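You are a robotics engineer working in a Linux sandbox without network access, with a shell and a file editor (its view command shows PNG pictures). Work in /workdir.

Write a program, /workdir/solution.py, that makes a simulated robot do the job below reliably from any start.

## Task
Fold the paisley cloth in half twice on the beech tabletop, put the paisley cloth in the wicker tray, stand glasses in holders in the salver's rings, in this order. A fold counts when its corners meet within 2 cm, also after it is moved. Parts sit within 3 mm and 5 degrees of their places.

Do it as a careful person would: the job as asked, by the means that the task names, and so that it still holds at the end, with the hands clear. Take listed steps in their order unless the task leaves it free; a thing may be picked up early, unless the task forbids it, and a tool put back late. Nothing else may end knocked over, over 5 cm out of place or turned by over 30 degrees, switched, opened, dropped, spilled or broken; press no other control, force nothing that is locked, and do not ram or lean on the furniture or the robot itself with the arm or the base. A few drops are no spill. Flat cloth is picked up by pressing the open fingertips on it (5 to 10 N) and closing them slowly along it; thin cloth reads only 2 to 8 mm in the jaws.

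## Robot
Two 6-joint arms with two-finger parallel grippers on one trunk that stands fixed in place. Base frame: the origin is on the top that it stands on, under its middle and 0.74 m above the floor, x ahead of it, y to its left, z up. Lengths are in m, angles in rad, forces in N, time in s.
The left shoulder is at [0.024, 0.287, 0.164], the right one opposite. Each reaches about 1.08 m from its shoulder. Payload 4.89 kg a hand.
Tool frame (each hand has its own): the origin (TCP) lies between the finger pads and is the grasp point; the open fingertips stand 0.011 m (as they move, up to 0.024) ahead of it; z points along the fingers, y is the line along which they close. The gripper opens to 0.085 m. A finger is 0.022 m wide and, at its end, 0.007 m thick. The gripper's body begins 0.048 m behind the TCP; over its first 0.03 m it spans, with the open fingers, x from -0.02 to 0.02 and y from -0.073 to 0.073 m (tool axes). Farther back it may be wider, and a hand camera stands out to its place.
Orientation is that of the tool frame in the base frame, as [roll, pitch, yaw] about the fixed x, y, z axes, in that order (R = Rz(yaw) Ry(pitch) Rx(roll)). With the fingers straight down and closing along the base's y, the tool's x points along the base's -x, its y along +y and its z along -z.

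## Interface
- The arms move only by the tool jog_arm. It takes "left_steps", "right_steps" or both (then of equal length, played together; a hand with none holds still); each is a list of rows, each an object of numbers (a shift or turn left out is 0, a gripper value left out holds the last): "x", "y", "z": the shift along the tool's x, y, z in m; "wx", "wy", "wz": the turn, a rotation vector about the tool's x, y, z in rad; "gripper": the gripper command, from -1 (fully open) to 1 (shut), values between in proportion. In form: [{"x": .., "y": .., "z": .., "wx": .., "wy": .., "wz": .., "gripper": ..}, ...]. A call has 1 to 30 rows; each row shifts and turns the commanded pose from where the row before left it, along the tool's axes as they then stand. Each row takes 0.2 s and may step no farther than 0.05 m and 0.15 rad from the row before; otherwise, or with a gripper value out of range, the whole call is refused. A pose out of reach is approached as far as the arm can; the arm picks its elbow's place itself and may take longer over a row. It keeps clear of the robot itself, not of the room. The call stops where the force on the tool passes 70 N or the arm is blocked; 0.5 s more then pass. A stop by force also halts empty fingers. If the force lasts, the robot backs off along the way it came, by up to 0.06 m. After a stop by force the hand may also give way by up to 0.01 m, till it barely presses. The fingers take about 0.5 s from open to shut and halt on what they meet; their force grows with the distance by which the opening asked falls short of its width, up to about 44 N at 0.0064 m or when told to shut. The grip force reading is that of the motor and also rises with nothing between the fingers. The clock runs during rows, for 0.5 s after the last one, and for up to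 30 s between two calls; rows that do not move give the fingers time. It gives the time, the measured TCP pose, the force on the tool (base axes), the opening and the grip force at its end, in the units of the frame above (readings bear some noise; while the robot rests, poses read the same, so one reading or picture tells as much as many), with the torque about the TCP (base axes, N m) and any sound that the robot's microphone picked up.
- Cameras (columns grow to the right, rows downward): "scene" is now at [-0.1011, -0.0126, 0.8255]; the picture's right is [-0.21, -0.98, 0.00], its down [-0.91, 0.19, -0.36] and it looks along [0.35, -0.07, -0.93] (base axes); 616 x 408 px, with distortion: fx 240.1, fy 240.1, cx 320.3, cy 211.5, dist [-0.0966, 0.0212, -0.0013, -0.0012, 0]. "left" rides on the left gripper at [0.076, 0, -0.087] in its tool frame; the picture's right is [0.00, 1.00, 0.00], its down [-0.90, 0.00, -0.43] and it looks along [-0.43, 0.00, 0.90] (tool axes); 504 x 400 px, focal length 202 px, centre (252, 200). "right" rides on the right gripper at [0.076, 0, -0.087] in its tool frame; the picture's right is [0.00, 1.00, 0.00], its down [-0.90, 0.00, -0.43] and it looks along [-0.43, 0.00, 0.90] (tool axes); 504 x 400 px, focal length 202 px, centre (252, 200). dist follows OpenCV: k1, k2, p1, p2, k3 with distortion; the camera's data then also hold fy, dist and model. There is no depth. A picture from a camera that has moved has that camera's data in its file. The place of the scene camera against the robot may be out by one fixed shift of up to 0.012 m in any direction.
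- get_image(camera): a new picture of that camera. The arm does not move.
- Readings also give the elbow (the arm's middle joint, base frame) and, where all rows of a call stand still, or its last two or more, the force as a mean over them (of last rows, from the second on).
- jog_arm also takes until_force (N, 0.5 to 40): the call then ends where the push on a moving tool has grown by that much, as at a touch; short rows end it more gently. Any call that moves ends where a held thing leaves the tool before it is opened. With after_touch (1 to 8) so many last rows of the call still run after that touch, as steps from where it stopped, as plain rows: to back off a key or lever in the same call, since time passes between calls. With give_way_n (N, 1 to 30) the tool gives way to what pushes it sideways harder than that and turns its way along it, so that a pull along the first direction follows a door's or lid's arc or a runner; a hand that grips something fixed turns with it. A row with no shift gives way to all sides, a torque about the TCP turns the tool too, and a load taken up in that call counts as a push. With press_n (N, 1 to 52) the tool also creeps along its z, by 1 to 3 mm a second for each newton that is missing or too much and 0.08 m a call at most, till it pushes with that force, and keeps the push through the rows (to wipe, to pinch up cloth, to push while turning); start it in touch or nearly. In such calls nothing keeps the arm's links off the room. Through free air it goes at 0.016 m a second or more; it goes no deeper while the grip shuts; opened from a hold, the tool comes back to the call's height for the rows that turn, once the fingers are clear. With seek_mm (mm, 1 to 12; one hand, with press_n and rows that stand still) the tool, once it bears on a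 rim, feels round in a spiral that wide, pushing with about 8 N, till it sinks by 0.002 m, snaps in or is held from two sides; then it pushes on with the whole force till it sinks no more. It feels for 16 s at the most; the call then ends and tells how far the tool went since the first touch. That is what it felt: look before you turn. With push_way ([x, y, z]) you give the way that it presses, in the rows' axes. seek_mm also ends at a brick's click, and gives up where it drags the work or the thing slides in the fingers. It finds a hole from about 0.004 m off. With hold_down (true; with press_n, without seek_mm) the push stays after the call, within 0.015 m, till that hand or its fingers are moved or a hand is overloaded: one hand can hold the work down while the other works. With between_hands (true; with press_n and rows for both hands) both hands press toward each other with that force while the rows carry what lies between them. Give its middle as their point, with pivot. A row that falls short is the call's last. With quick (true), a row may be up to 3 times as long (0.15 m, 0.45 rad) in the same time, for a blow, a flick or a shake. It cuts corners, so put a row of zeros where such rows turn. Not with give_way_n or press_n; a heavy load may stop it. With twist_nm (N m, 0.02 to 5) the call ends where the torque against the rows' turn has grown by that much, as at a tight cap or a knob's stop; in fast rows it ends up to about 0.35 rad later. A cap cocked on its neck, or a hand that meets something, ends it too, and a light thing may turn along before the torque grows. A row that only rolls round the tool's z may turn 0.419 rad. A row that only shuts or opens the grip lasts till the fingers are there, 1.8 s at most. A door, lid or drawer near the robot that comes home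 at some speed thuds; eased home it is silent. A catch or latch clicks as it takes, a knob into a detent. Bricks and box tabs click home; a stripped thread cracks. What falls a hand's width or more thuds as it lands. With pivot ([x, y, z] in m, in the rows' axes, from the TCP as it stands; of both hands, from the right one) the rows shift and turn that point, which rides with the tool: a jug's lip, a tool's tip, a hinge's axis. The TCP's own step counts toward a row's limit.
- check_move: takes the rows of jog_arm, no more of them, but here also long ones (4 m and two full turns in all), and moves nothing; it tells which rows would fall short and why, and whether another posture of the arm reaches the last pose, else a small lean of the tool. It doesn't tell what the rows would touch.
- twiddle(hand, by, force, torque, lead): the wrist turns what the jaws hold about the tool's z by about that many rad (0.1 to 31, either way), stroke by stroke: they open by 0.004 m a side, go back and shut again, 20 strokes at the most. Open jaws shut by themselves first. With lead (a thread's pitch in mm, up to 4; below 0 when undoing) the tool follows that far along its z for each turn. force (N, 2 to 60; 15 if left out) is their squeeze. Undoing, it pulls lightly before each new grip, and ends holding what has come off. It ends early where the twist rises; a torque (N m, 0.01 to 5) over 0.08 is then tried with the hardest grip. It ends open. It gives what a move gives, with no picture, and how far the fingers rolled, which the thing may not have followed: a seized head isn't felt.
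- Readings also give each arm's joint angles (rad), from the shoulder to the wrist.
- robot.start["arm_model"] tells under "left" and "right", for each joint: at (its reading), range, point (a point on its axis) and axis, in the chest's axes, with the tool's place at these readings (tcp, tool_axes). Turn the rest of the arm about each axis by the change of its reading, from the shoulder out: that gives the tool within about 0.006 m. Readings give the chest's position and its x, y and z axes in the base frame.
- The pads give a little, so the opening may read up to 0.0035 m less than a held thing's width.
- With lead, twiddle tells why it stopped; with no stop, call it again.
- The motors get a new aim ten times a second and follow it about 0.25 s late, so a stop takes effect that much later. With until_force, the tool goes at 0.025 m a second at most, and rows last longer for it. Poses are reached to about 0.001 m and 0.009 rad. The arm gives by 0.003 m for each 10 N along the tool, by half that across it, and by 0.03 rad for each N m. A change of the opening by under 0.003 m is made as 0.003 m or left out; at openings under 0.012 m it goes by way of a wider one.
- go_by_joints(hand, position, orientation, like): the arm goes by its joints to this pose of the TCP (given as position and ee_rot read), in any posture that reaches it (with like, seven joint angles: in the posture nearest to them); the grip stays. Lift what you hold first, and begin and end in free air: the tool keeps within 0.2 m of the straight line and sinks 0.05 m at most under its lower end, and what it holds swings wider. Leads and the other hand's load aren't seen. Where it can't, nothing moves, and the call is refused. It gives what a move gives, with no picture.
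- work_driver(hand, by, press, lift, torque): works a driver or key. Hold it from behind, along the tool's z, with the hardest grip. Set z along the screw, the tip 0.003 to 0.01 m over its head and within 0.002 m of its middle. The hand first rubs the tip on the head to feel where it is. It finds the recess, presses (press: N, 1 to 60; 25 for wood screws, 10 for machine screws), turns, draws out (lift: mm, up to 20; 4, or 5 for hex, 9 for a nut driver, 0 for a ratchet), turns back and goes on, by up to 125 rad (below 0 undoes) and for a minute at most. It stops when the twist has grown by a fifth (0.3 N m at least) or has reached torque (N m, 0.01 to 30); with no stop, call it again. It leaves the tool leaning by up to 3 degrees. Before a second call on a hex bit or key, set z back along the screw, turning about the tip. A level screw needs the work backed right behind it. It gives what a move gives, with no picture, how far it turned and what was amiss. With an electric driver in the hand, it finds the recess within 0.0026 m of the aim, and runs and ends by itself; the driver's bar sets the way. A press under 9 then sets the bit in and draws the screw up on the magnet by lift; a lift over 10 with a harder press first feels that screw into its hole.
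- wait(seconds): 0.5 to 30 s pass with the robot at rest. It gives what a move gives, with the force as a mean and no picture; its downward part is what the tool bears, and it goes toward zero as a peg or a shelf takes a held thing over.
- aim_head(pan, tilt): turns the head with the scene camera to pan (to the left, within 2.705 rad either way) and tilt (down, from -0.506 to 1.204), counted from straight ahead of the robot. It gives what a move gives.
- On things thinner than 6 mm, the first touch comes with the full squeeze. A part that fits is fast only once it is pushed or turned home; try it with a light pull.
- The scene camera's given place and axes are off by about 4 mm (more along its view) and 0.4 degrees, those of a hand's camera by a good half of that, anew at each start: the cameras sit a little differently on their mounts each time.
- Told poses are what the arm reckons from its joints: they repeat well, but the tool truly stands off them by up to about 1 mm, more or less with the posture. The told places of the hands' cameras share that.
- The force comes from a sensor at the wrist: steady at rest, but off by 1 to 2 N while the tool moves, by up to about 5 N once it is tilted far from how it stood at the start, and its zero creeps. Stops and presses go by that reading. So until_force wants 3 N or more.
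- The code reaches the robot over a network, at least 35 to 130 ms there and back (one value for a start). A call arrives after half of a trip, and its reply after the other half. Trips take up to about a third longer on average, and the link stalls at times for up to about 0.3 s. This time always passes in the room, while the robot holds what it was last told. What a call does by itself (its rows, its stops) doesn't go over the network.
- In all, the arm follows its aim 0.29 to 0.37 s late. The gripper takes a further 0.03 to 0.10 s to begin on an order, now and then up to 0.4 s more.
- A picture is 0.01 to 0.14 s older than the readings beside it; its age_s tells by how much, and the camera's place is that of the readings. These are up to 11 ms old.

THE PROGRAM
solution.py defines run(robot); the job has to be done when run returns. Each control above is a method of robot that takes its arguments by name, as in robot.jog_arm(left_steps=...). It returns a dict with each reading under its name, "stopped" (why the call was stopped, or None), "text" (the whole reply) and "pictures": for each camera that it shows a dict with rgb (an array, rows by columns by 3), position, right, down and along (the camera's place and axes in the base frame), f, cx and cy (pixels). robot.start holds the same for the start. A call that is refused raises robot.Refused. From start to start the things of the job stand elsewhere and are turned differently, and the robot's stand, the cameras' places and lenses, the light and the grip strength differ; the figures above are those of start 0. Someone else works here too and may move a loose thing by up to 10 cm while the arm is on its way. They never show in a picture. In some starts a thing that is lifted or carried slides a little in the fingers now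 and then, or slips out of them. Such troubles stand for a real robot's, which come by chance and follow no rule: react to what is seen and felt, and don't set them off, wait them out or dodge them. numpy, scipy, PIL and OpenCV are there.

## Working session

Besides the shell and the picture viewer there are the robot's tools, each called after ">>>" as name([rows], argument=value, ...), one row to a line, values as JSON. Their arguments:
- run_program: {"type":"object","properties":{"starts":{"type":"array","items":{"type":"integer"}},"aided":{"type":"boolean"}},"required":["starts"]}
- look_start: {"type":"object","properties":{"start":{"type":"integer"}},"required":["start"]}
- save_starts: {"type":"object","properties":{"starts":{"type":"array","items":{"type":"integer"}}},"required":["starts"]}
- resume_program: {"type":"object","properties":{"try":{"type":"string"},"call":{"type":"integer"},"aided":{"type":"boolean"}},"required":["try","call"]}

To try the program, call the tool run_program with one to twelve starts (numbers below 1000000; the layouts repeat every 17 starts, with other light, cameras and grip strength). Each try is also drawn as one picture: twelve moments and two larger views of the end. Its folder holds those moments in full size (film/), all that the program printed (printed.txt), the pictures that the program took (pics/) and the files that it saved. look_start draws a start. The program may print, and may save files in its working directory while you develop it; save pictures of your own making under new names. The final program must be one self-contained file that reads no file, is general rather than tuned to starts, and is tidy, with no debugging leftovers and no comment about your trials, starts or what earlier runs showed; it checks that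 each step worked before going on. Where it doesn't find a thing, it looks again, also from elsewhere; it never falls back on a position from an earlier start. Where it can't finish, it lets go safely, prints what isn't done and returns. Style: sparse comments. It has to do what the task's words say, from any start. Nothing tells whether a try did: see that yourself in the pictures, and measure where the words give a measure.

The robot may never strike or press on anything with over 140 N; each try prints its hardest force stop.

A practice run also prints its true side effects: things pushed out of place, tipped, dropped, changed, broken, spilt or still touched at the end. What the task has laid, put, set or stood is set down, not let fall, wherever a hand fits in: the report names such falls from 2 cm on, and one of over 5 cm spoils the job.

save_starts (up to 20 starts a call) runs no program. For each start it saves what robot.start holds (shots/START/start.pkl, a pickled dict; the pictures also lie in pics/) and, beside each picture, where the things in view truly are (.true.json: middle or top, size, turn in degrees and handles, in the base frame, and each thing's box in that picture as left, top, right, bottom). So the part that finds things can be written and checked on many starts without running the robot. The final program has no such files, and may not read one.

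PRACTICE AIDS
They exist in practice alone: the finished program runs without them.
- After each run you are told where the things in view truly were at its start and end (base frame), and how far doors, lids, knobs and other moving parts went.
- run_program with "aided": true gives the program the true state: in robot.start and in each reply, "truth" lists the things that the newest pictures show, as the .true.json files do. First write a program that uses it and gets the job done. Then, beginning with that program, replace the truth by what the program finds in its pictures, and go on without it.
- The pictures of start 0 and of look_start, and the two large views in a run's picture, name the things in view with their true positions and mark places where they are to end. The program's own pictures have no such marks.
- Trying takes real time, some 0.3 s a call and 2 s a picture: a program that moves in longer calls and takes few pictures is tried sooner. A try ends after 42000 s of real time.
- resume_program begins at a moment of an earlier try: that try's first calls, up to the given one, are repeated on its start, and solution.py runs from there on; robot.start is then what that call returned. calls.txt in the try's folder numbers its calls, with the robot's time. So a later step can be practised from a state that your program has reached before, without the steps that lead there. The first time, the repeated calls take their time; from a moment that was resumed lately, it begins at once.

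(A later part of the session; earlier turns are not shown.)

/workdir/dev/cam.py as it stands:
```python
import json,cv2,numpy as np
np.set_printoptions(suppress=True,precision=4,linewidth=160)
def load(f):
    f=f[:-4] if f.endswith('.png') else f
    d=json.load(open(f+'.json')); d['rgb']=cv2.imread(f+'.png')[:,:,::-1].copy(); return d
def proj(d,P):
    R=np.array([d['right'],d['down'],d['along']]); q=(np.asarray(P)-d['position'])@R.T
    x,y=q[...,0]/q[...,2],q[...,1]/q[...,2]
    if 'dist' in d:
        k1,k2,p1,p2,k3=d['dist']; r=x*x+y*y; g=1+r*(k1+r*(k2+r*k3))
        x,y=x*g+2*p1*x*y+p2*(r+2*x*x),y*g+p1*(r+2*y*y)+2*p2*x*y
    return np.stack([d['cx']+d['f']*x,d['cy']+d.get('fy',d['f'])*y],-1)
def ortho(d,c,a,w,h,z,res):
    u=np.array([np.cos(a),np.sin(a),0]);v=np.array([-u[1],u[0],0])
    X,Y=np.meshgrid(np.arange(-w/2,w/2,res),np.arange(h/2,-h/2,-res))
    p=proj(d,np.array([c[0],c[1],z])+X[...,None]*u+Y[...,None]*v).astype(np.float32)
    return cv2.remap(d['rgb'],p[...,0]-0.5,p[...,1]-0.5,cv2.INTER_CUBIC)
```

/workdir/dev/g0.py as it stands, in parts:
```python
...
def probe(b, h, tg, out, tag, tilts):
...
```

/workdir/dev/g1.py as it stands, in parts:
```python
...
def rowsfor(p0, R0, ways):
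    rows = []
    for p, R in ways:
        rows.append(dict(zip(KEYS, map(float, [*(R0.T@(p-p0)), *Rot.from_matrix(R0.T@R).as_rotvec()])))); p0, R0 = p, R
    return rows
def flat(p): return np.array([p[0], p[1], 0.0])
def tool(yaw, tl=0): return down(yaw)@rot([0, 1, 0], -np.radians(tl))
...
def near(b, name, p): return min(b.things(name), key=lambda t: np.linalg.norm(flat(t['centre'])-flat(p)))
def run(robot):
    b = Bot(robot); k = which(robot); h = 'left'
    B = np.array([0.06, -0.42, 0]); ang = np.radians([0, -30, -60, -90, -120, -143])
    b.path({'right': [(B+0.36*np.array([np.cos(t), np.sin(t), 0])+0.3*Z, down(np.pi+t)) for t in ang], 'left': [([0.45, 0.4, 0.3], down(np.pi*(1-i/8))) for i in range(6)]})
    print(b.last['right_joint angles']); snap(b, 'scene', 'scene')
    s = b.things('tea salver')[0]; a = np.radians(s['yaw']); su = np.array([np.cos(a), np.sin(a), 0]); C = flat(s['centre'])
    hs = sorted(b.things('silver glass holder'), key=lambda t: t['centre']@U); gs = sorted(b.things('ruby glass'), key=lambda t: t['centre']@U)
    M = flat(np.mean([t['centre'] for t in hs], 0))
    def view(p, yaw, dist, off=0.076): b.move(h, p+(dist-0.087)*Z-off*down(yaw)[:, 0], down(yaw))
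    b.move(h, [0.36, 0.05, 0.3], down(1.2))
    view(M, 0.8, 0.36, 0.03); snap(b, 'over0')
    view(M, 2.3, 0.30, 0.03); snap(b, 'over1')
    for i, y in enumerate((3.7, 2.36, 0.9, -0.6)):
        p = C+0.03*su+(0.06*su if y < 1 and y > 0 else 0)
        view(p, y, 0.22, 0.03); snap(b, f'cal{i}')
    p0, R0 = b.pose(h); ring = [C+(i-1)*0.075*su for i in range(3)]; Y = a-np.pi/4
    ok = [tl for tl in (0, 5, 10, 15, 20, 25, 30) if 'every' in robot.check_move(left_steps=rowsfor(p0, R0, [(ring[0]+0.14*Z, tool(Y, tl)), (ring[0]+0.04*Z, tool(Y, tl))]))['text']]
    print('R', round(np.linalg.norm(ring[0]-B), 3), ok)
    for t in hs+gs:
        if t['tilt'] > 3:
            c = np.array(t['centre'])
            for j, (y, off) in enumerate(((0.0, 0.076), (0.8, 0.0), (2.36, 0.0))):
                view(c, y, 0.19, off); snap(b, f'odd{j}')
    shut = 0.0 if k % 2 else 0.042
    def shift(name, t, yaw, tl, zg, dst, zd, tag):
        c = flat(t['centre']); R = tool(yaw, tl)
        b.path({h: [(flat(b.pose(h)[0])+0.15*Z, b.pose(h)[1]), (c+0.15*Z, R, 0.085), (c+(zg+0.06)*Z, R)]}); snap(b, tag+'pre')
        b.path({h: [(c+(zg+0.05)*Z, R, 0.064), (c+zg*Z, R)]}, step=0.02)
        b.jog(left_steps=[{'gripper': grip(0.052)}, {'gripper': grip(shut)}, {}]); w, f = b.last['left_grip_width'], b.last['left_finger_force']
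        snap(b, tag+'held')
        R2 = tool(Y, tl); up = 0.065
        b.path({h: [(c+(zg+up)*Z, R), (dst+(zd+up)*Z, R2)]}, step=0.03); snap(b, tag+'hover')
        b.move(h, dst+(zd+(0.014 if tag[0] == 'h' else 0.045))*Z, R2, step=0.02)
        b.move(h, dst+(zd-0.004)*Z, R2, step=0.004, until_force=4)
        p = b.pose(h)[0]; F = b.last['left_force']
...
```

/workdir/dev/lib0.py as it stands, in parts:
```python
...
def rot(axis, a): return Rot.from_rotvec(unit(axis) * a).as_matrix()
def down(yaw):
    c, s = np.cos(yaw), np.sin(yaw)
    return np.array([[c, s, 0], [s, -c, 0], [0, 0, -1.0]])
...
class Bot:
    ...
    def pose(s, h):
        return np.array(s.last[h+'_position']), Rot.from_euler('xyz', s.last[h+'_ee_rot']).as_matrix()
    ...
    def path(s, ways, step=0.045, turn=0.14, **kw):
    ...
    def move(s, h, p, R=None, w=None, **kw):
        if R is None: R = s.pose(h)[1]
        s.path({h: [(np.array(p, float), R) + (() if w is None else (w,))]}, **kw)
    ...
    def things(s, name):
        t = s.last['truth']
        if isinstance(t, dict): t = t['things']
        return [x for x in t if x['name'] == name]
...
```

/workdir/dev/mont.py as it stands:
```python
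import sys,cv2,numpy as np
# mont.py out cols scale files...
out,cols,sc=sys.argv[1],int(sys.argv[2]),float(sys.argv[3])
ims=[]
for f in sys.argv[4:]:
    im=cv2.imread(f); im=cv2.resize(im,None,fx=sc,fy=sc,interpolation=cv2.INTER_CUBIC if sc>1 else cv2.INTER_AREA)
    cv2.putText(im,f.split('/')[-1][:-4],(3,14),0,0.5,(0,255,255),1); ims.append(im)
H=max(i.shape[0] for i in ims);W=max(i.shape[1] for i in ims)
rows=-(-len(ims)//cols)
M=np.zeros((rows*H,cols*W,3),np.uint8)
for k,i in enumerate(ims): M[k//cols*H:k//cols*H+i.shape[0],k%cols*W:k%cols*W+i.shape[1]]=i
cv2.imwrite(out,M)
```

```bash
cd /workdir
python3 - <<'E'
s=open('/workdir/dev/g1.py').read()
s=s[:s.index('def run(robot)')]+'''
def run(robot):
    b = Bot(robot); h = 'left'; out = []
    B = np.array([0.06, -0.42, 0])
    s = b.things('tea salver')[0]; a = np.radians(s['yaw']); su = np.array([np.cos(a), np.sin(a), 0]); C = flat(s['centre'])
    gs = sorted(b.things('ruby glass'), key=lambda t: t['centre']@U)
    def sweep(tag, p, zs):
        p0, R0 = b.pose(h)
        for z in zs:
            line = []
            for y in (-45, -15, 0, 10, 30, 60, 90, 135, 180, 195):
                r = ''
                for tl in (-45, -30, -15, 0, 15, 30, 45):
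                    R = tool(np.radians(y), tl)
                    t = robot.check_move(left_steps=rowsfor(p0, R0, [(p0, down((np.radians(y)+1.2)/2)), (p+0.05*U+0.2*Z, R), (p+(z+0.06)*Z, R), (p+z*Z, R)]))['text']
                    out.append((tag, z, y, tl, t)); r += '.' if 'every' in t else t.split('row ')[1][0]
                line.append(f'{y}:{r}')
            print(tag, z, ' '.join(line))
    ang = np.radians([0, -30, -60, -90, -120, -143])
    b.path({'right': [(B+0.36*np.array([np.cos(t), np.sin(t), 0])+0.3*Z, down(np.pi+t)) for t in ang], 'left': [([0.45, 0.4, 0.3], down(np.pi*(1-i/8))) for i in range(6)]})
    b.move(h, [0.36, 0.05, 0.3], down(1.2)); b.move(h, [0.25, -0.2, 0.25], down(1.2), 0.056)
    sweep('ring', C-0.075*su, (0.042, 0.085))
    sweep('glass', flat(gs[0]['centre']), (0.08,))
    t = np.radians(-120); b.move('right', B+0.36*np.array([np.cos(t), np.sin(t), 0])+0.3*Z, down(np.pi+t)); print(b.last['right_joint angles'])
    sweep('ring2', C-0.075*su, (0.042,))
    pickle.dump(out, open('probe.pkl', 'wb'))
'''
open('/workdir/dev/g2.py','w').write(s)
E
cat dev/lib0.py dev/g2.py > solution.py
```

```text
(no output)
```

>>> run_program(starts=[4,1], aided=true)

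```text
start 4: the program ran to its end; ended at 34 s after 285 calls; force stops 0; side effects: none; picture: runs/013_start4/film.png
truly, at the start (base frame, m): paisley cloth middle [0.328, 0.078, 0.001], its own corners [[0.35, -0.18, 0.001], [0.574, 0.022, 0.001], [0.308, 0.324, 0.001], [0.084, 0.122, 0.001]], 100% lying open; beech tabletop top [0.141, 0.071, 0.0], turned -45.0 degrees; bread tray top [0.594, 0.212, 0.005], turned 43.0 degrees; tea salver middle [0.217, -0.307, 0.006], turned 43.0 degrees; silver glass holder middle [0.062, -0.239, 0.029], turned 45.0 degrees; ruby glass middle [-0.003, -0.173, 0.047], turned 45.0 degrees; silver glass holder middle [0.115, -0.186, 0.029], turned 45.0 degrees; ruby glass middle [0.05, -0.12, 0.047], turned 45.0 degrees; silver glass holder middle [0.168, -0.133, 0.029], turned 45.0 degrees; ruby glass middle [0.103, -0.067, 0.047], turned 45.0 degrees; wicker tray middle [0.594, 0.212, 0.018], turned 43.0 degrees
truly, at the end (base frame, m): paisley cloth middle [0.328, 0.078, 0.001], its own corners [[0.35, -0.18, 0.001], [0.574, 0.022, 0.001], [0.308, 0.324, 0.001], [0.084, 0.122, 0.001]], 100% lying open; beech tabletop top [0.141, 0.071, 0.0], turned -45.0 degrees; bread tray top [0.594, 0.212, 0.005], turned 43.0 degrees; tea salver middle [0.217, -0.307, 0.006], turned 43.0 degrees; silver glass holder middle [0.062, -0.239, 0.029], turned 45.0 degrees; ruby glass middle [-0.003, -0.173, 0.047], turned 45.0 degrees; silver glass holder middle [0.115, -0.186, 0.029], turned 45.0 degrees; ruby glass middle [0.05, -0.12, 0.047], turned 45.0 degrees; silver glass holder middle [0.168, -0.133, 0.029], turned 45.0 degrees; ruby glass middle [0.103, -0.067, 0.047], turned 45.0 degrees; tea glass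 board middle [0.085, -0.156, 0.004], turned 45.0 degrees
ring 0.042 -45:3333332 -15:3333444 0:3333444 10:3333.44 30:3333..4 60:2233444 90:2223344 135:2333333 180:4433333 195:4.33332
ring 0.085 -45:3333332 -15:333334. 0:3334... 10:3334... 30:3334... 60:2234444 90:2223344 135:2333333 180:..44333 195:..43332
glass 0.08 -45:222.... -15:222.... 0:222.... 10:222.... 30:....... 60:....4.. 90:....333 135:....222 180:....222 195:....222
[-2.473, -0.377, 0.0, 1.99, 1.611, 1.571, -0.379]
ring2 0.042 -45:3332222 -15:3322244 0:3322244 10:2222.44 30:2222..4 60:2222444 90:2222344 135:2222333 180:4422333 195:4432232

start 1: the program ran to its end; ended at 24 s after 285 calls; force stops 0; side effects: none; picture: runs/013_start1/film.png
truly, at the start (base frame, m): paisley cloth middle [0.345, 0.059, 0.001], its own corners [[0.366, -0.199, 0.001], [0.59, 0.003, 0.001], [0.324, 0.305, 0.001], [0.1, 0.103, 0.001]], 100% lying open; beech tabletop top [0.141, 0.071, 0.0], turned -45.0 degrees; bread tray top [0.581, 0.25, 0.005], turned 45.0 degrees; tea salver middle [0.235, -0.285, 0.006], turned 44.0 degrees; silver glass holder middle [0.061, -0.232, 0.029], turned 42.0 degrees; ruby glass middle [-0.001, -0.164, 0.047], turned 42.0 degrees; silver glass holder middle [0.117, -0.181, 0.029], turned 42.0 degrees; ruby glass middle [0.054, -0.113, 0.047], turned 42.0 degrees; silver glass holder middle [0.172, -0.131, 0.029], turned 42.0 degrees; ruby glass middle [0.136, -0.037, 0.047], turned 133.0 degrees; wicker tray middle [0.581, 0.25, 0.018], turned 45.0 degrees
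truly, at the end (base frame, m): paisley cloth middle [0.345, 0.059, 0.001], its own corners [[0.366, -0.199, 0.001], [0.59, 0.003, 0.001], [0.324, 0.305, 0.001], [0.1, 0.103, 0.001]], 100% lying open; beech tabletop top [0.141, 0.071, 0.0], turned -45.0 degrees; bread tray top [0.581, 0.25, 0.005], turned 45.0 degrees; tea salver middle [0.235, -0.285, 0.006], turned 44.0 degrees; silver glass holder middle [0.061, -0.232, 0.029], turned 42.0 degrees; ruby glass middle [-0.001, -0.164, 0.047], turned 42.0 degrees; silver glass holder middle [0.117, -0.181, 0.029], turned 42.0 degrees; ruby glass middle [0.054, -0.113, 0.047], turned 42.0 degrees; silver glass holder middle [0.172, -0.131, 0.029], turned 42.0 degrees; ruby glass middle [0.136, -0.037, 0.047], turned 133.0 degrees; tea glass board middle [0.088, -0.15, 0.004], turned 42.0 degrees
ring 0.042 -45:44444.2 -15:333.... 0:334.... 10:333.... 30:333.... 60:233.... 90:23344.. 135:2.44444 180:...4333 195:...3333
ring 0.085 -45:.444..2 -15:334.... 0:33..... 10:334.... 30:334.... 60:234.... 90:234.... 135:2..444. 180:....433 195:...4333
glass 0.08 -45:2224... -15:2224... 0:2224... 10:2224... 30:..34... 60:...44.. 90:...4333 135:...4222 180:...4222 195:...4222
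[-2.477, -0.377, 0.0, 1.99, 1.609, 1.569, -0.377]
ring2 0.042 -45:4332222 -15:3332... 0:3322... 10:3222... 30:2222... 60:2222... 90:22224.. 135:2222334 180:...2333 195:...2333
```

```bash
cd /workdir && python3 - <<'E'
import pickle,re
o=pickle.load(open('runs/013_start4/probe.pkl','rb'))
for tag,z,y,tl,t in o:
    if tag=='ring' and z<0.05 and ((y in(-15,0,10,30,60) and tl>=15) or (y>=180 and tl<=-15)): print(y,tl,re.sub(r'left hand would fall short: |the arm would |no clear posture reaches the last pose from here','',t))
E
python3 dev/mont.py dev/m.png 5 0.78 $(ls runs/012_start13/pics/*_left.png | sed -n 2,16p) runs/012_start13/pics/091_left.png  runs/012_start8/pics/0[23]*_left.png
```

```text
-15 15 row 4 (row 4: meet the robot's body; short by 0.05 m and 0.0 rad; )
-15 30 row 4 (row 4: meet the robot's body; short by 0.048 m and 0.0 rad; )
-15 45 row 4 (row 4: meet the robot's body; short by 0.046 m and 0.0 rad; )
0 15 row 4 (row 4: meet the robot's body; short by 0.046 m and 0.0 rad; ; it does with the tool turned by [-0.367, -0.367, 0.105] rad about the base axes)
0 30 row 4 (row 4: meet the robot's body; short by 0.044 m and 0.0 rad; ; it does with the tool turned by [-0.314, -0.367, 0.192] rad about the base axes)
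0 45 row 4 (row 4: meet the robot's body; short by 0.041 m and 0.0 rad; ; it does with the tool turned by [-0.367, 0.0, 0.367] rad about the base axes)
10 15 every row is in reach
10 30 row 4 (row 4: meet the robot's body; short by 0.041 m and 0.0 rad; ; it does with the tool turned by [0.227, 0.035, -0.14] rad about the base axes)
10 45 row 4 (row 4: meet the robot's body; short by 0.039 m and 0.0 rad; ; it does with the tool turned by [-0.105, -0.209, 0.14] rad about the base axes)
30 15 every row is in reach
30 30 every row is in reach
30 45 row 4 (row 4: meet the robot's body; short by 0.039 m and 0.0 rad; ; it does with the tool turned by [0.157, 0.087, -0.192] rad about the base axes)
60 15 row 4 (row 4: meet the robot's body; short by 0.053 m and 0.0 rad; )
60 30 row 4 (row 4: meet the robot's body; short by 0.053 m and 0.0 rad; )
60 45 row 4 (row 4: meet the robot's body; short by 0.055 m and 0.0 rad; )
180 -45 row 4 (row 4: meet the robot's body; short by 0.041 m and 0.0 rad; ; it does with the tool turned by [-0.367, 0.0, 0.367] rad about the base axes)
180 -30 row 4 (row 4: meet the robot's body; short by 0.044 m and 0.0 rad; ; it does with the tool turned by [-0.454, 0.0, 0.262] rad about the base axes)
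180 -15 row 3, 4 (row 3: meet the other arm; short by 0.003 m and 0.0 rad; ; it does with the tool turned by [-0.367, -0.367, 0.105] rad about the base axes)
195 -45 row 4 (row 4: meet the robot's body; short by 0.036 m and 0.0 rad; ; it does with the tool turned by [-0.175, -0.052, 0.192] rad about the base axes)
195 -30 every row is in reach
195 -15 row 3, 4 (row 3: meet the other arm; short by 0.015 m and 0.0 rad; ; it does with the tool turned by [-0.227, 0.14, 0.052] rad about the base axes)[ WARN:0@0.185] global loadsave.cpp:275 findDecoder imread_('runs/012_start13/pics/091_left.png'): can't open/read file: check file path/integrity
Traceback (most recent call last):
  File "/workdir/dev/mont.py", line 6, in <module>
    im=cv2.imread(f); im=cv2.resize(im,None,fx=sc,fy=sc,interpolation=cv2.INTER_CUBIC if sc>1 else cv2.INTER_AREA)
                         ~~~~~~~~~~^^^^^^^^^^^^^^^^^^^^^^^^^^^^^^^^^^^^^^^^^^^^^^^^^^^^^^^^^^^^^^^^^^^^^^^^^^^^^^^
cv2.error: OpenCV(4.12.0) /io/opencv/modules/imgproc/src/resize.cpp:4208: error: (-215:Assertion failed) !ssize.empty() in function 'resize'
```

View /workdir/dev/m.png

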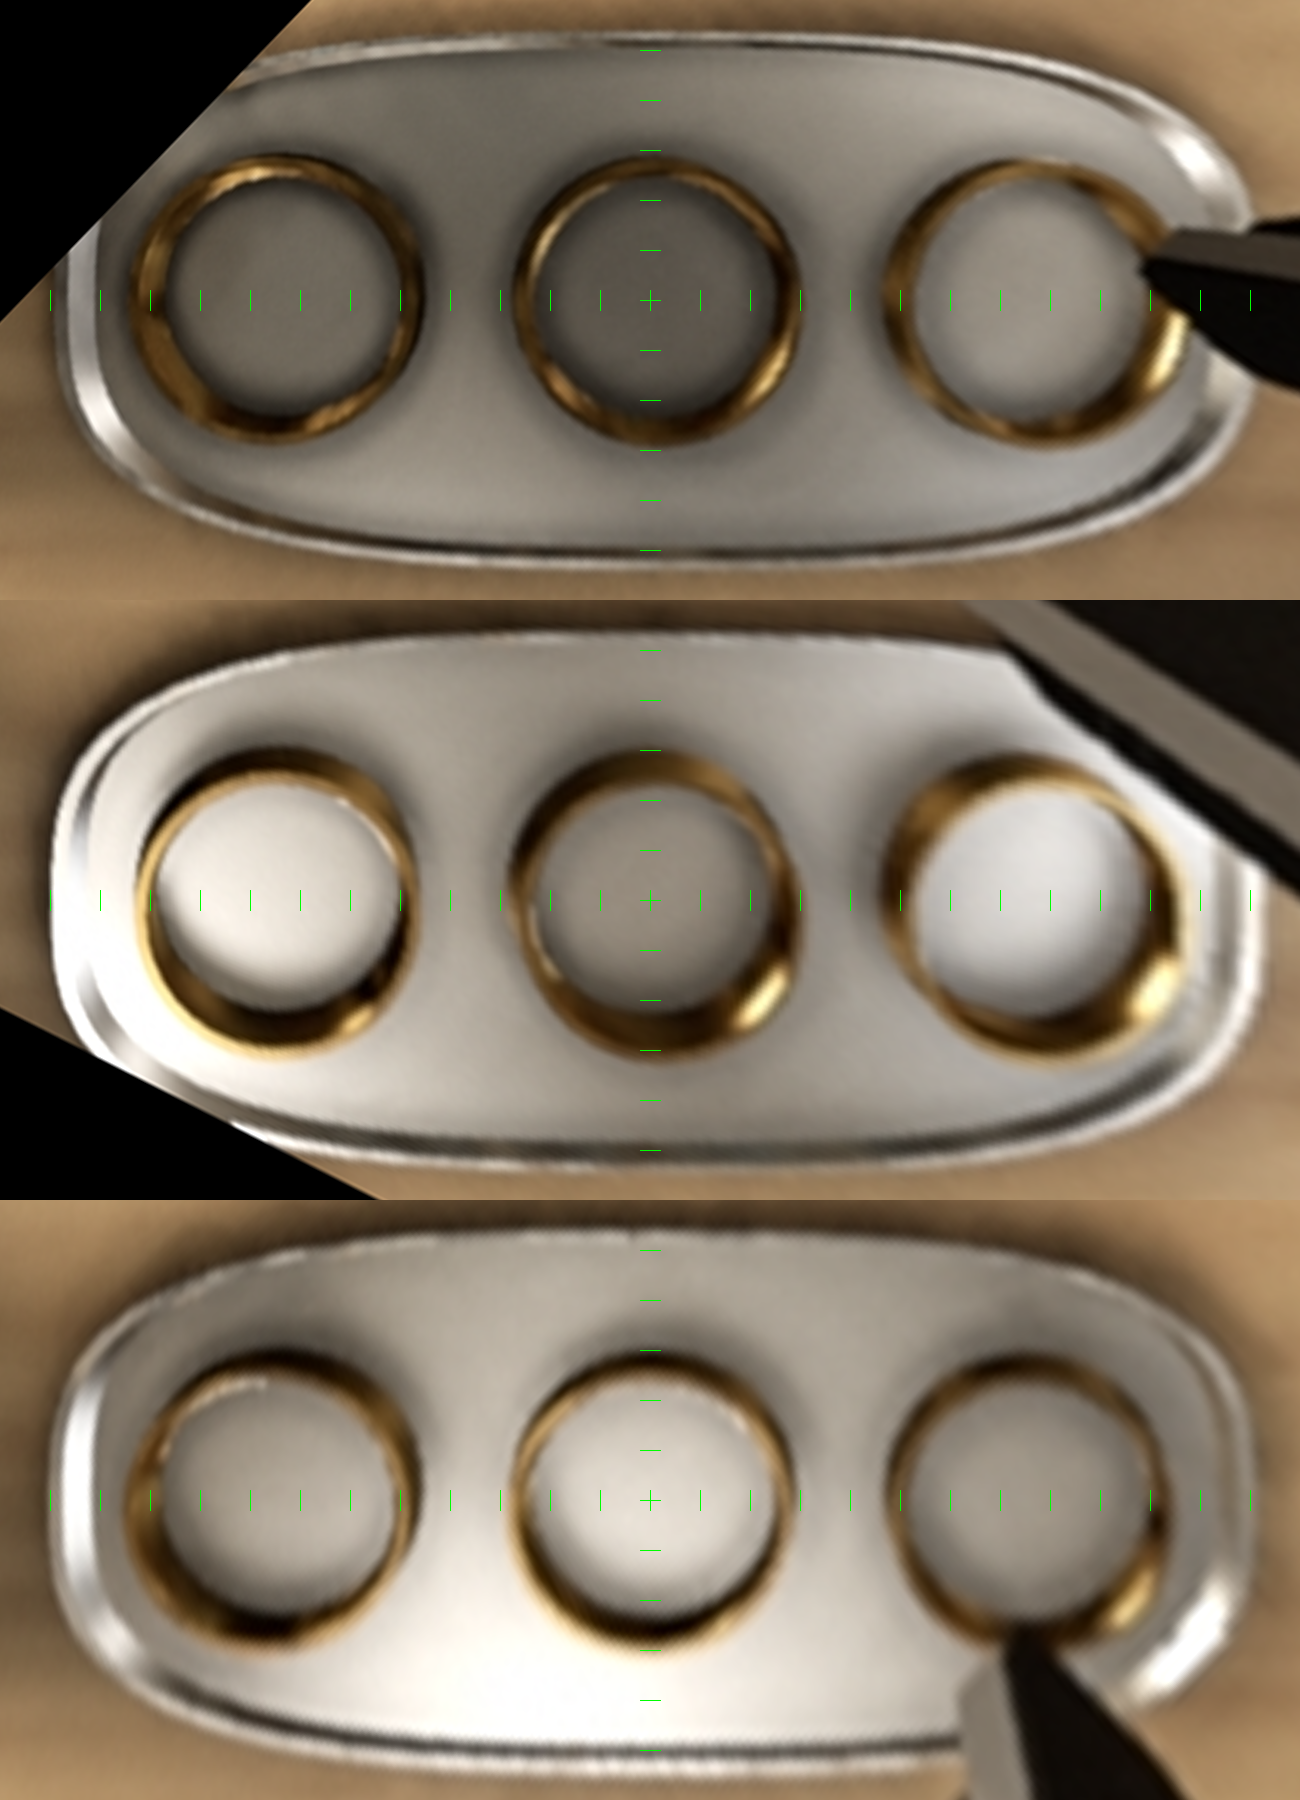

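```bash
cd /workdir
python3 dev/mont.py dev/m.png 5 0.78 $(ls runs/012_start13/pics/*_left.png | sed -n '2,15p;32p') $(ls runs/012_start8/pics/*_left.png | sed -n '8,12p')
```

```text
(no output)
```

View /workdir/dev/m.png

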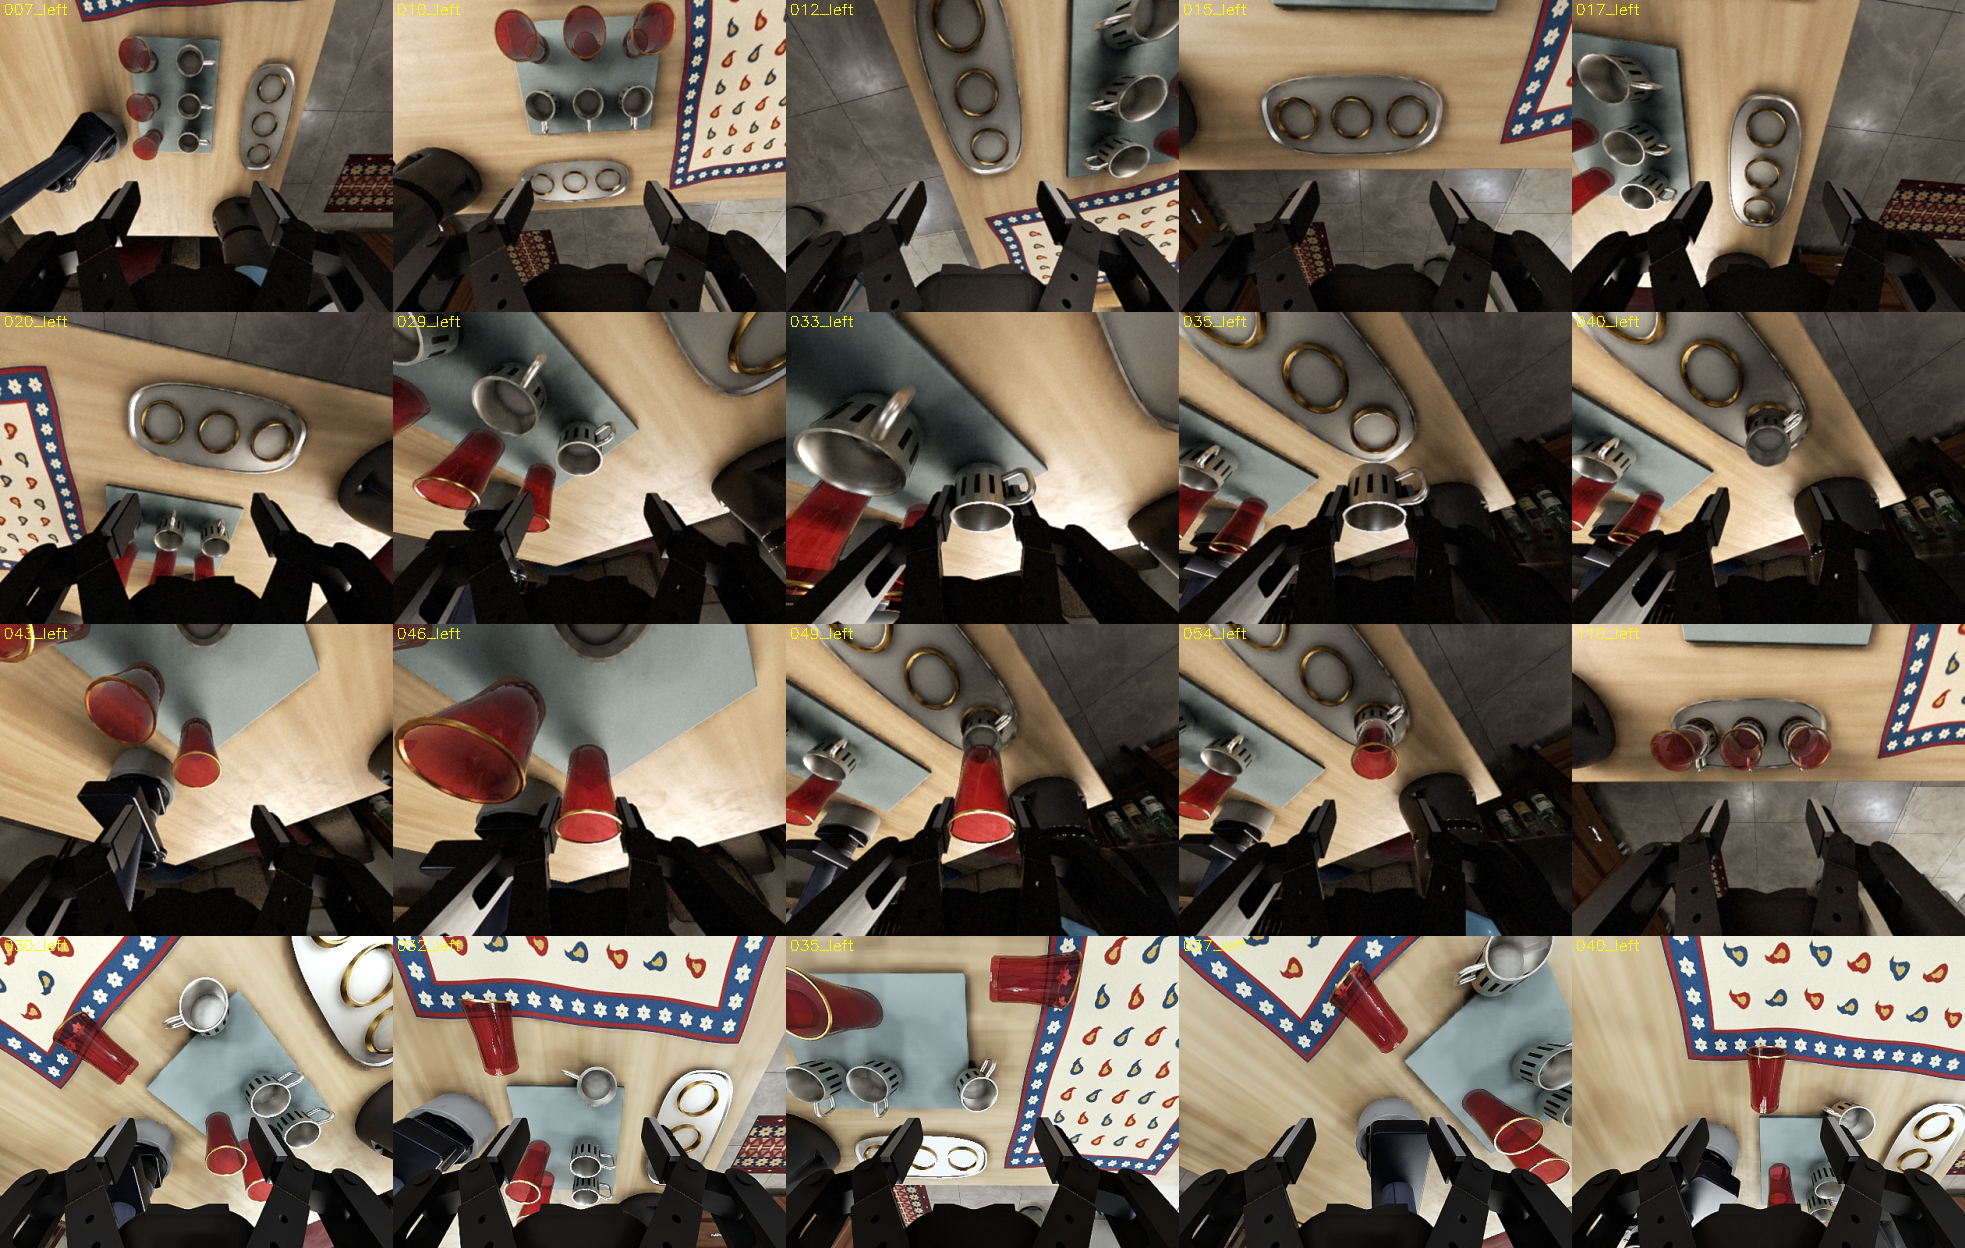

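```bash
cd /workdir && cat >> dev/cam.py <<'E'
import pickle,glob
def runlog(d):
    L=pickle.load(open(d+'/log.pkl','rb')); fs=sorted(f for f in glob.glob(d+'/pics/*.png') if '/000_' not in f)
    for l,f in zip(L,fs): l['file']=f
    return L
def true_cups(truth):
    out=[]
    for t in truth:
        c=np.array(t.get('centre',[0,0,0]),float)
        if t['name']=='silver glass holder':
            a=np.radians(t['yaw']); c=c+0.0125*np.array([-np.sin(a),np.cos(a),0]); out.append(('holder',c+[0,0,0.021],t))
        if t['name']=='ruby glass': out.append(('glass',c+[0,0,0.039],t))
    return out
def circ(c,r,n=60):
    t=np.linspace(0,2*np.pi,n,endpoint=False); return np.asarray(c)+r*np.c_[np.cos(t),np.sin(t),0*t]
def zoom(d,c,half,sc,curves=()):
    p=proj(d,c); M=np.array([[sc,0,(half-p[0])*sc+sc/2-0.5],[0,sc,(half-p[1])*sc+sc/2-0.5]])
    im=cv2.warpAffine(d['rgb'],M,(int(2*half*sc),int(2*half*sc)),flags=cv2.INTER_CUBIC)
    for P in curves:
        for q in (proj(d,P)-p+half)*sc: cv2.circle(im,(int(q[0]),int(q[1])),1,(0,255,0),-1)
    return im
def sheet(ims,cols,out='dev/m.png'):
    ims=list(ims); ims+= [ims[0]*0]*(-len(ims)%cols)
    cv2.imwrite(out,np.vstack([np.hstack(ims[i:i+cols]) for i in range(0,len(ims),cols)])[:,:,::-1])
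E
python3 - <<'E'
import sys; sys.path.insert(0,'dev')
from cam import *
ims=[]
for s in (13,8):
    L={l['tag']:l for l in runlog(f'runs/012_start{s}')}
    for tag,kind in (('h0pre','holder'),('h1pre','holder'),('g0pre','glass'),('g1pre','glass')):
        l=L[tag]; d=load(l['file'])
        k,c,t=min((x for x in true_cups(l['truth']) if x[0]==kind),key=lambda x:np.linalg.norm(x[1][:2]-l['pose'][0][:2]))
        H=0.042 if k=='holder' else 0.078
        ims.append(zoom(d,c-[0,0,H/2],60,4,[circ(c,0.0235),circ(c-[0,0,H],0.0235 if k=='holder' else 0.017)]))
L={l['tag']:l for l in runlog(f'runs/012_start13')}
l=L['h0held'];d=load(l['file']); ims.append(zoom(d,l['pose'][0]+[0.03,0.04,0],120,2))
l=L['g0held'];d=load(l['file']); ims.append(zoom(d,l['pose'][0]+[0.03,0.04,0],120,2))
l=L['g1post'];d=load(l['file']); ims.append(zoom(d,l['pose'][0]-[0,0,0.1],60,4))
l=L['over0'];d=load(l['file']); ims.append(zoom(d,[0.17,-0.1,0.04],80,3))
sheet(ims,4)
E
```

```text
(no output)
```

View /workdir/dev/m.png

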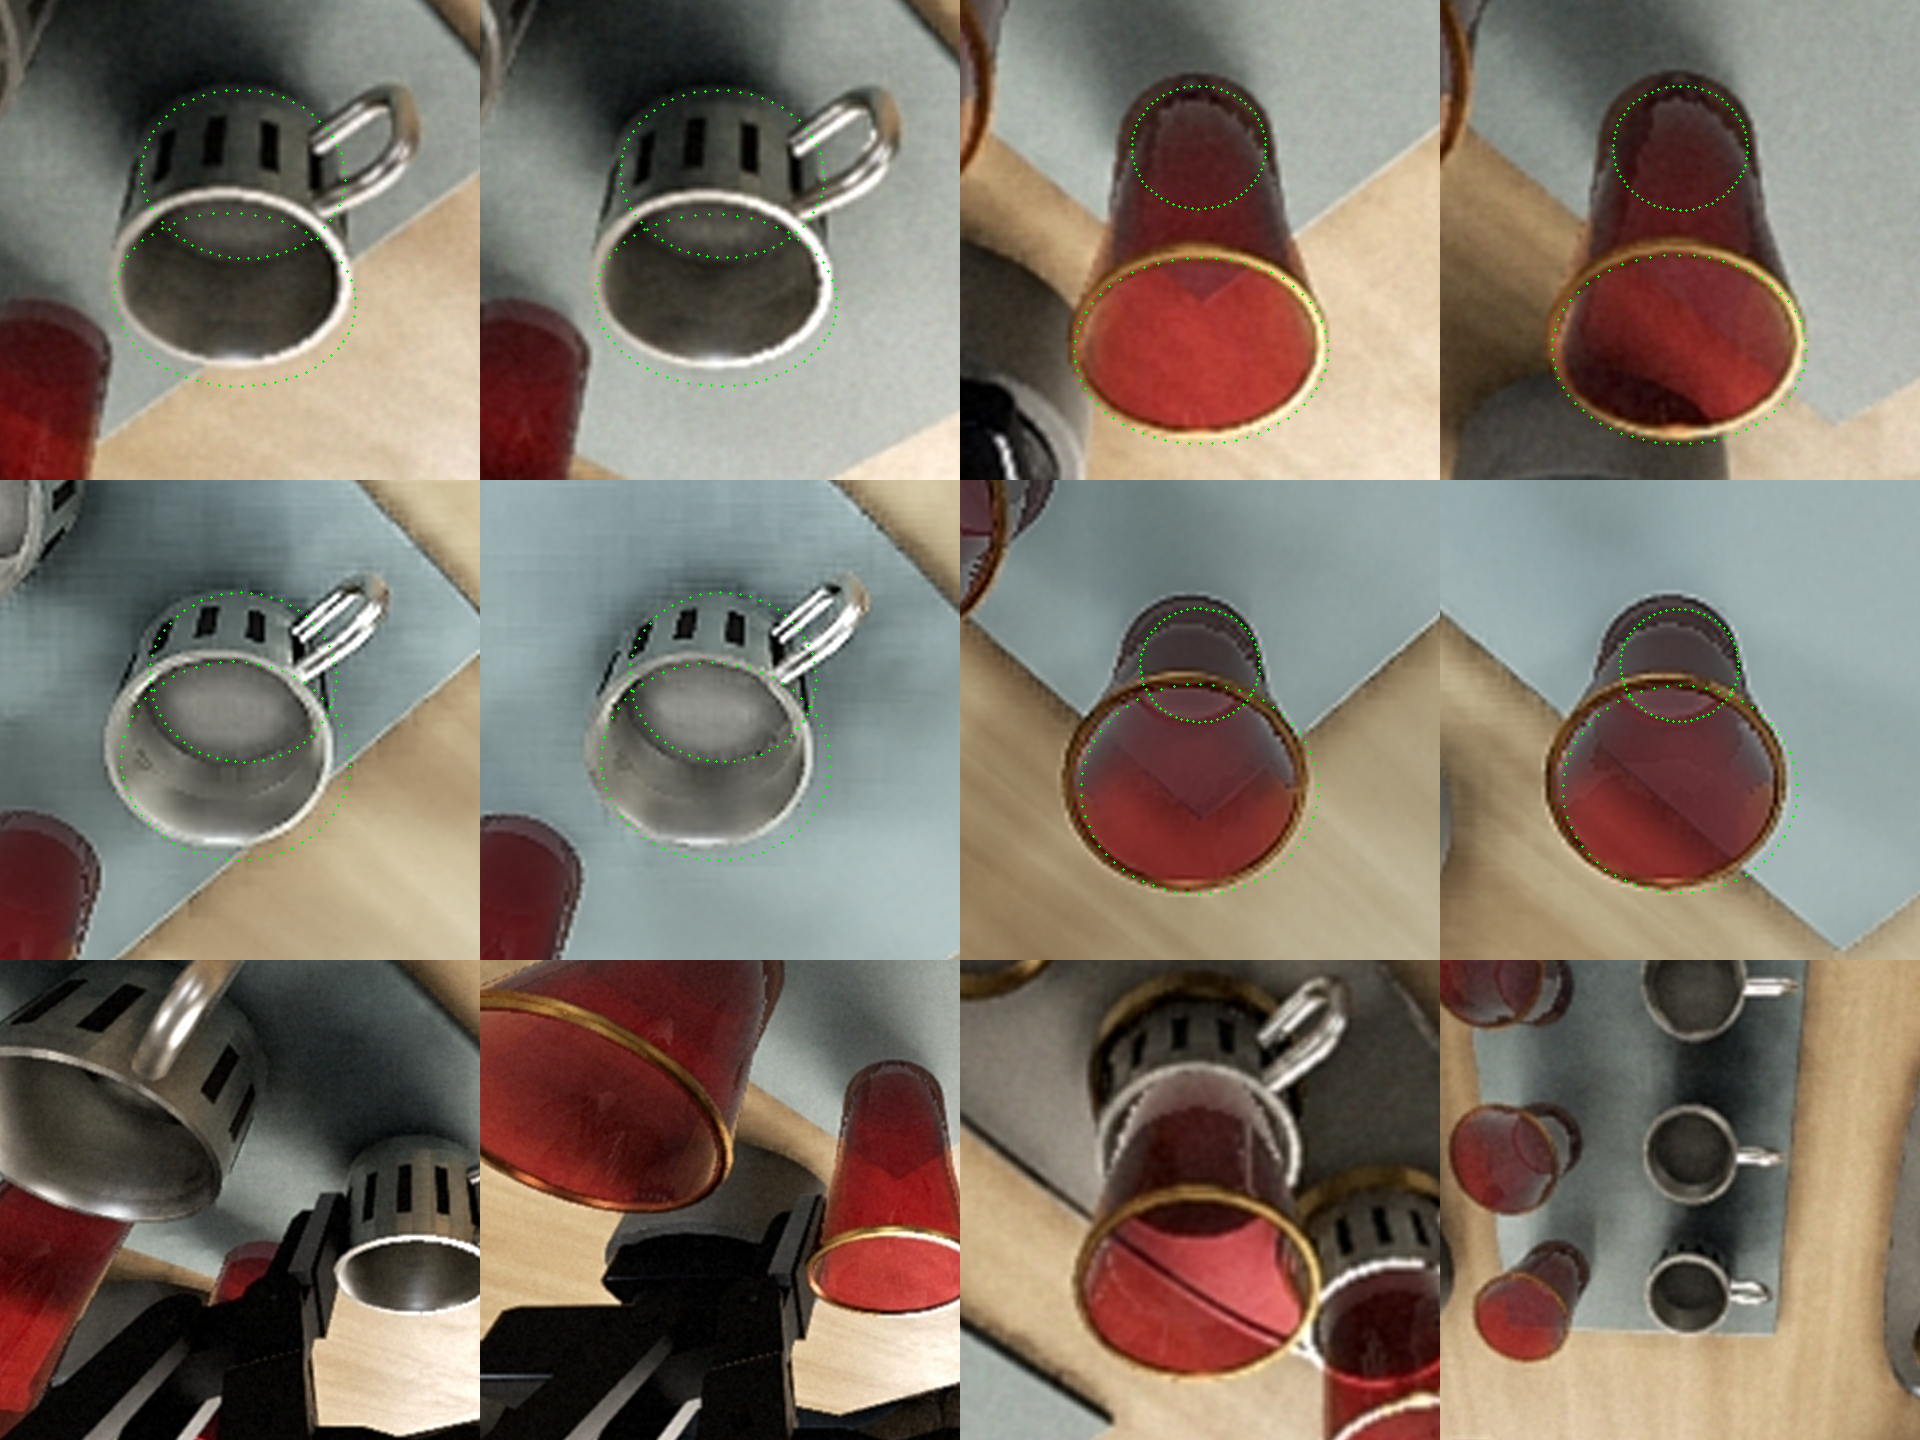

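```bash
cd /workdir && python3 - <<'E'
import sys; sys.path.insert(0,'dev')
from cam import *
U=np.array([1,1,0])/2**.5;V=np.array([-1,1,0])/2**.5
def col(d,P):
    p=proj(d,np.atleast_2d(P)).astype(int); ok=(p[:,0]>=0)&(p[:,0]<d['rgb'].shape[1])&(p[:,1]>=0)&(p[:,1]<d['rgb'].shape[0])
    if not ok.any(): return '-'
    c=np.median(d['rgb'][p[ok,1],p[ok,0]],0)+1; return '(%3d %+.2f %+.2f)'%(c[1],np.log(c[0]/c[1]),np.log(c[2]/c[1]))
g=np.array([[x,y,0] for x in(-.006,0,.006) for y in(-.006,0,.006)])
for s in (0,1,2,4,8,10,11,12,13):
    L={l['tag']:l for l in runlog(f'runs/012_start{s}')}
    for tag in('scene','over1'):
        l=L[tag];d=load(l['file']);T={t['name']:t for t in L['scene']['truth']}
        c=np.array(T['paisley cloth']['own_corners']); u=(c[1]-c[0])/.3; v=(c[3]-c[0])/.4
        S=np.array(T['tea salver']['centre']); cups=[x for x in true_cups(L['scene']['truth']) if x[2]['tilt']<3]
        gl=[x[1] for x in cups if x[0]=='glass']; ho=[x[1] for x in cups if x[0]=='holder']
        print(s,tag[:2],'table',col(d,S+0.075*V+g*[1,1,0]),'board',col(d,(gl[0]+ho[1])/2*[1,1,0]+g*.5),'cream',col(d,c[0]+.05*u+np.linspace(.05,.3,40)[:,None]*v),'blue',col(d,c[0]+.008*u+np.linspace(.02,.3,40)[:,None]*v),'glass',col(d,gl[1]+g),'salv',col(d,S+g),'floor',col(d,S-.13*V+g))
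E
```

```text
0 sc table (160 +0.13 -0.27) board (119 -0.09 -0.03) cream (105 +0.22 -0.04) blue (109 +0.21 -0.22) glass ( 47 +0.41 -0.02) salv (111 +0.05 -0.06) floor (106 +0.07 -0.08)
0 ov table (161 +0.15 -0.24) board (137 -0.07 -0.01) cream (193 +0.05 -0.09) blue ( 39 +0.69 +0.14) glass ( 46 +0.54 +0.02) salv (180 +0.02 +0.00) floor ( 96 +0.08 -0.05)
1 sc table (125 +0.19 -0.33) board ( 84 -0.07 -0.07) cream (168 +0.10 -0.16) blue ( 81 +0.30 -0.20) glass ( 32 +0.54 -0.10) salv (164 +0.04 -0.08) floor (129 +0.07 -0.11)
1 ov table (157 +0.18 -0.29) board (109 -0.07 -0.03) cream (220 +0.06 -0.12) blue ( 45 +0.94 +0.13) glass ( 44 +0.53 +0.04) salv (228 +0.03 -0.03) floor (136 +0.10 -0.09)
2 sc table (161 +0.11 -0.21) board (123 -0.10 +0.02) cream (207 +0.04 -0.06) blue ( 49 +0.36 +0.25) glass ( 62 +0.30 +0.05) salv (147 +0.00 +0.00) floor (139 +0.03 -0.02)
2 ov table (207 +0.09 -0.20) board (159 -0.07 -0.02) cream (225 +0.04 -0.09) blue ( 58 +0.62 +0.14) glass ( 73 +0.49 +0.03) salv (219 +0.00 -0.03) floor (142 +0.07 -0.06)
4 sc table ( 99 +0.25 -0.26) board ( 76 -0.05 +0.04) cream (187 +0.13 -0.09) blue ( 43 +0.58 +0.17) glass ( 41 +0.31 +0.09) salv (166 +0.07 -0.03) floor (122 +0.11 -0.02)
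4 ov table (152 +0.17 -0.24) board (101 -0.08 +0.04) cream (217 +0.07 -0.10) blue (134 +0.19 -0.17) glass ( 42 +0.47 +0.09) salv (236 +0.03 -0.01) floor (123 +0.09 -0.03)
8 sc table (180 +0.10 -0.19) board (127 -0.12 +0.02) cream (234 +0.04 -0.05) blue ( 66 +0.42 +0.10) glass ( 71 +0.31 +0.05) salv (219 -0.01 +0.00) floor (184 +0.02 -0.02)
8 ov table (186 +0.06 -0.18) board (140 -0.11 +0.00) cream (225 +0.00 -0.07) blue ( 60 +0.52 +0.15) glass ( 61 +0.39 +0.05) salv (232 -0.02 +0.00) floor (160 +0.02 -0.04)
10 sc table (172 +0.16 -0.26) board (130 -0.07 +0.01) cream (214 +0.06 -0.11) blue ( 43 +0.38 +0.30) glass ( 57 +0.47 +0.07) salv (131 +0.06 -0.05) floor (126 +0.09 -0.04)
10 ov table (139 +0.20 -0.24) board (125 -0.05 -0.01) cream (179 +0.07 -0.12) blue ( 33 +0.85 +0.22) glass ( 44 +0.53 +0.07) salv (144 +0.07 -0.01) floor ( 97 +0.13 -0.04)
11 sc table (161 +0.18 -0.30) board (113 +0.02 -0.08) cream (117 +0.29 -0.09) blue (136 +0.24 -0.23) glass ( 55 +0.56 -0.10) salv (183 +0.10 -0.11) floor (158 +0.10 -0.13)
11 ov table (198 +0.13 -0.26) board (163 -0.01 -0.06) cream (246 +0.04 -0.10) blue ( 60 +0.73 +0.05) glass ( 69 +0.54 -0.08) salv (255 +0.00 -0.02) floor (174 +0.10 -0.11)
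12 sc table (146 +0.20 -0.34) board (113 -0.05 -0.10) cream (218 +0.09 -0.15) blue ( 54 +0.49 +0.00) glass ( 45 +0.44 -0.09) salv (196 +0.05 -0.10) floor (156 +0.10 -0.14)
12 ov table (148 +0.14 -0.30) board (102 -0.07 -0.08) cream (196 +0.05 -0.13) blue (133 +0.18 -0.29) glass ( 42 +0.48 -0.07) salv (209 +0.01 -0.05) floor (132 +0.09 -0.13)
13 sc table (192 +0.14 -0.27) board (128 -0.01 -0.08) cream (190 +0.13 -0.12) blue (104 +0.28 -0.17) glass ( 60 +0.42 +0.00) salv (134 +0.04 -0.08) floor (108 +0.06 -0.10)
13 ov table (180 +0.15 -0.26) board (131 -0.05 -0.06) cream (203 +0.07 -0.14) blue ( 52 +0.61 +0.07) glass ( 61 +0.40 +0.02) salv (179 +0.03 -0.06) floor ( 88 +0.09 -0.11)
```

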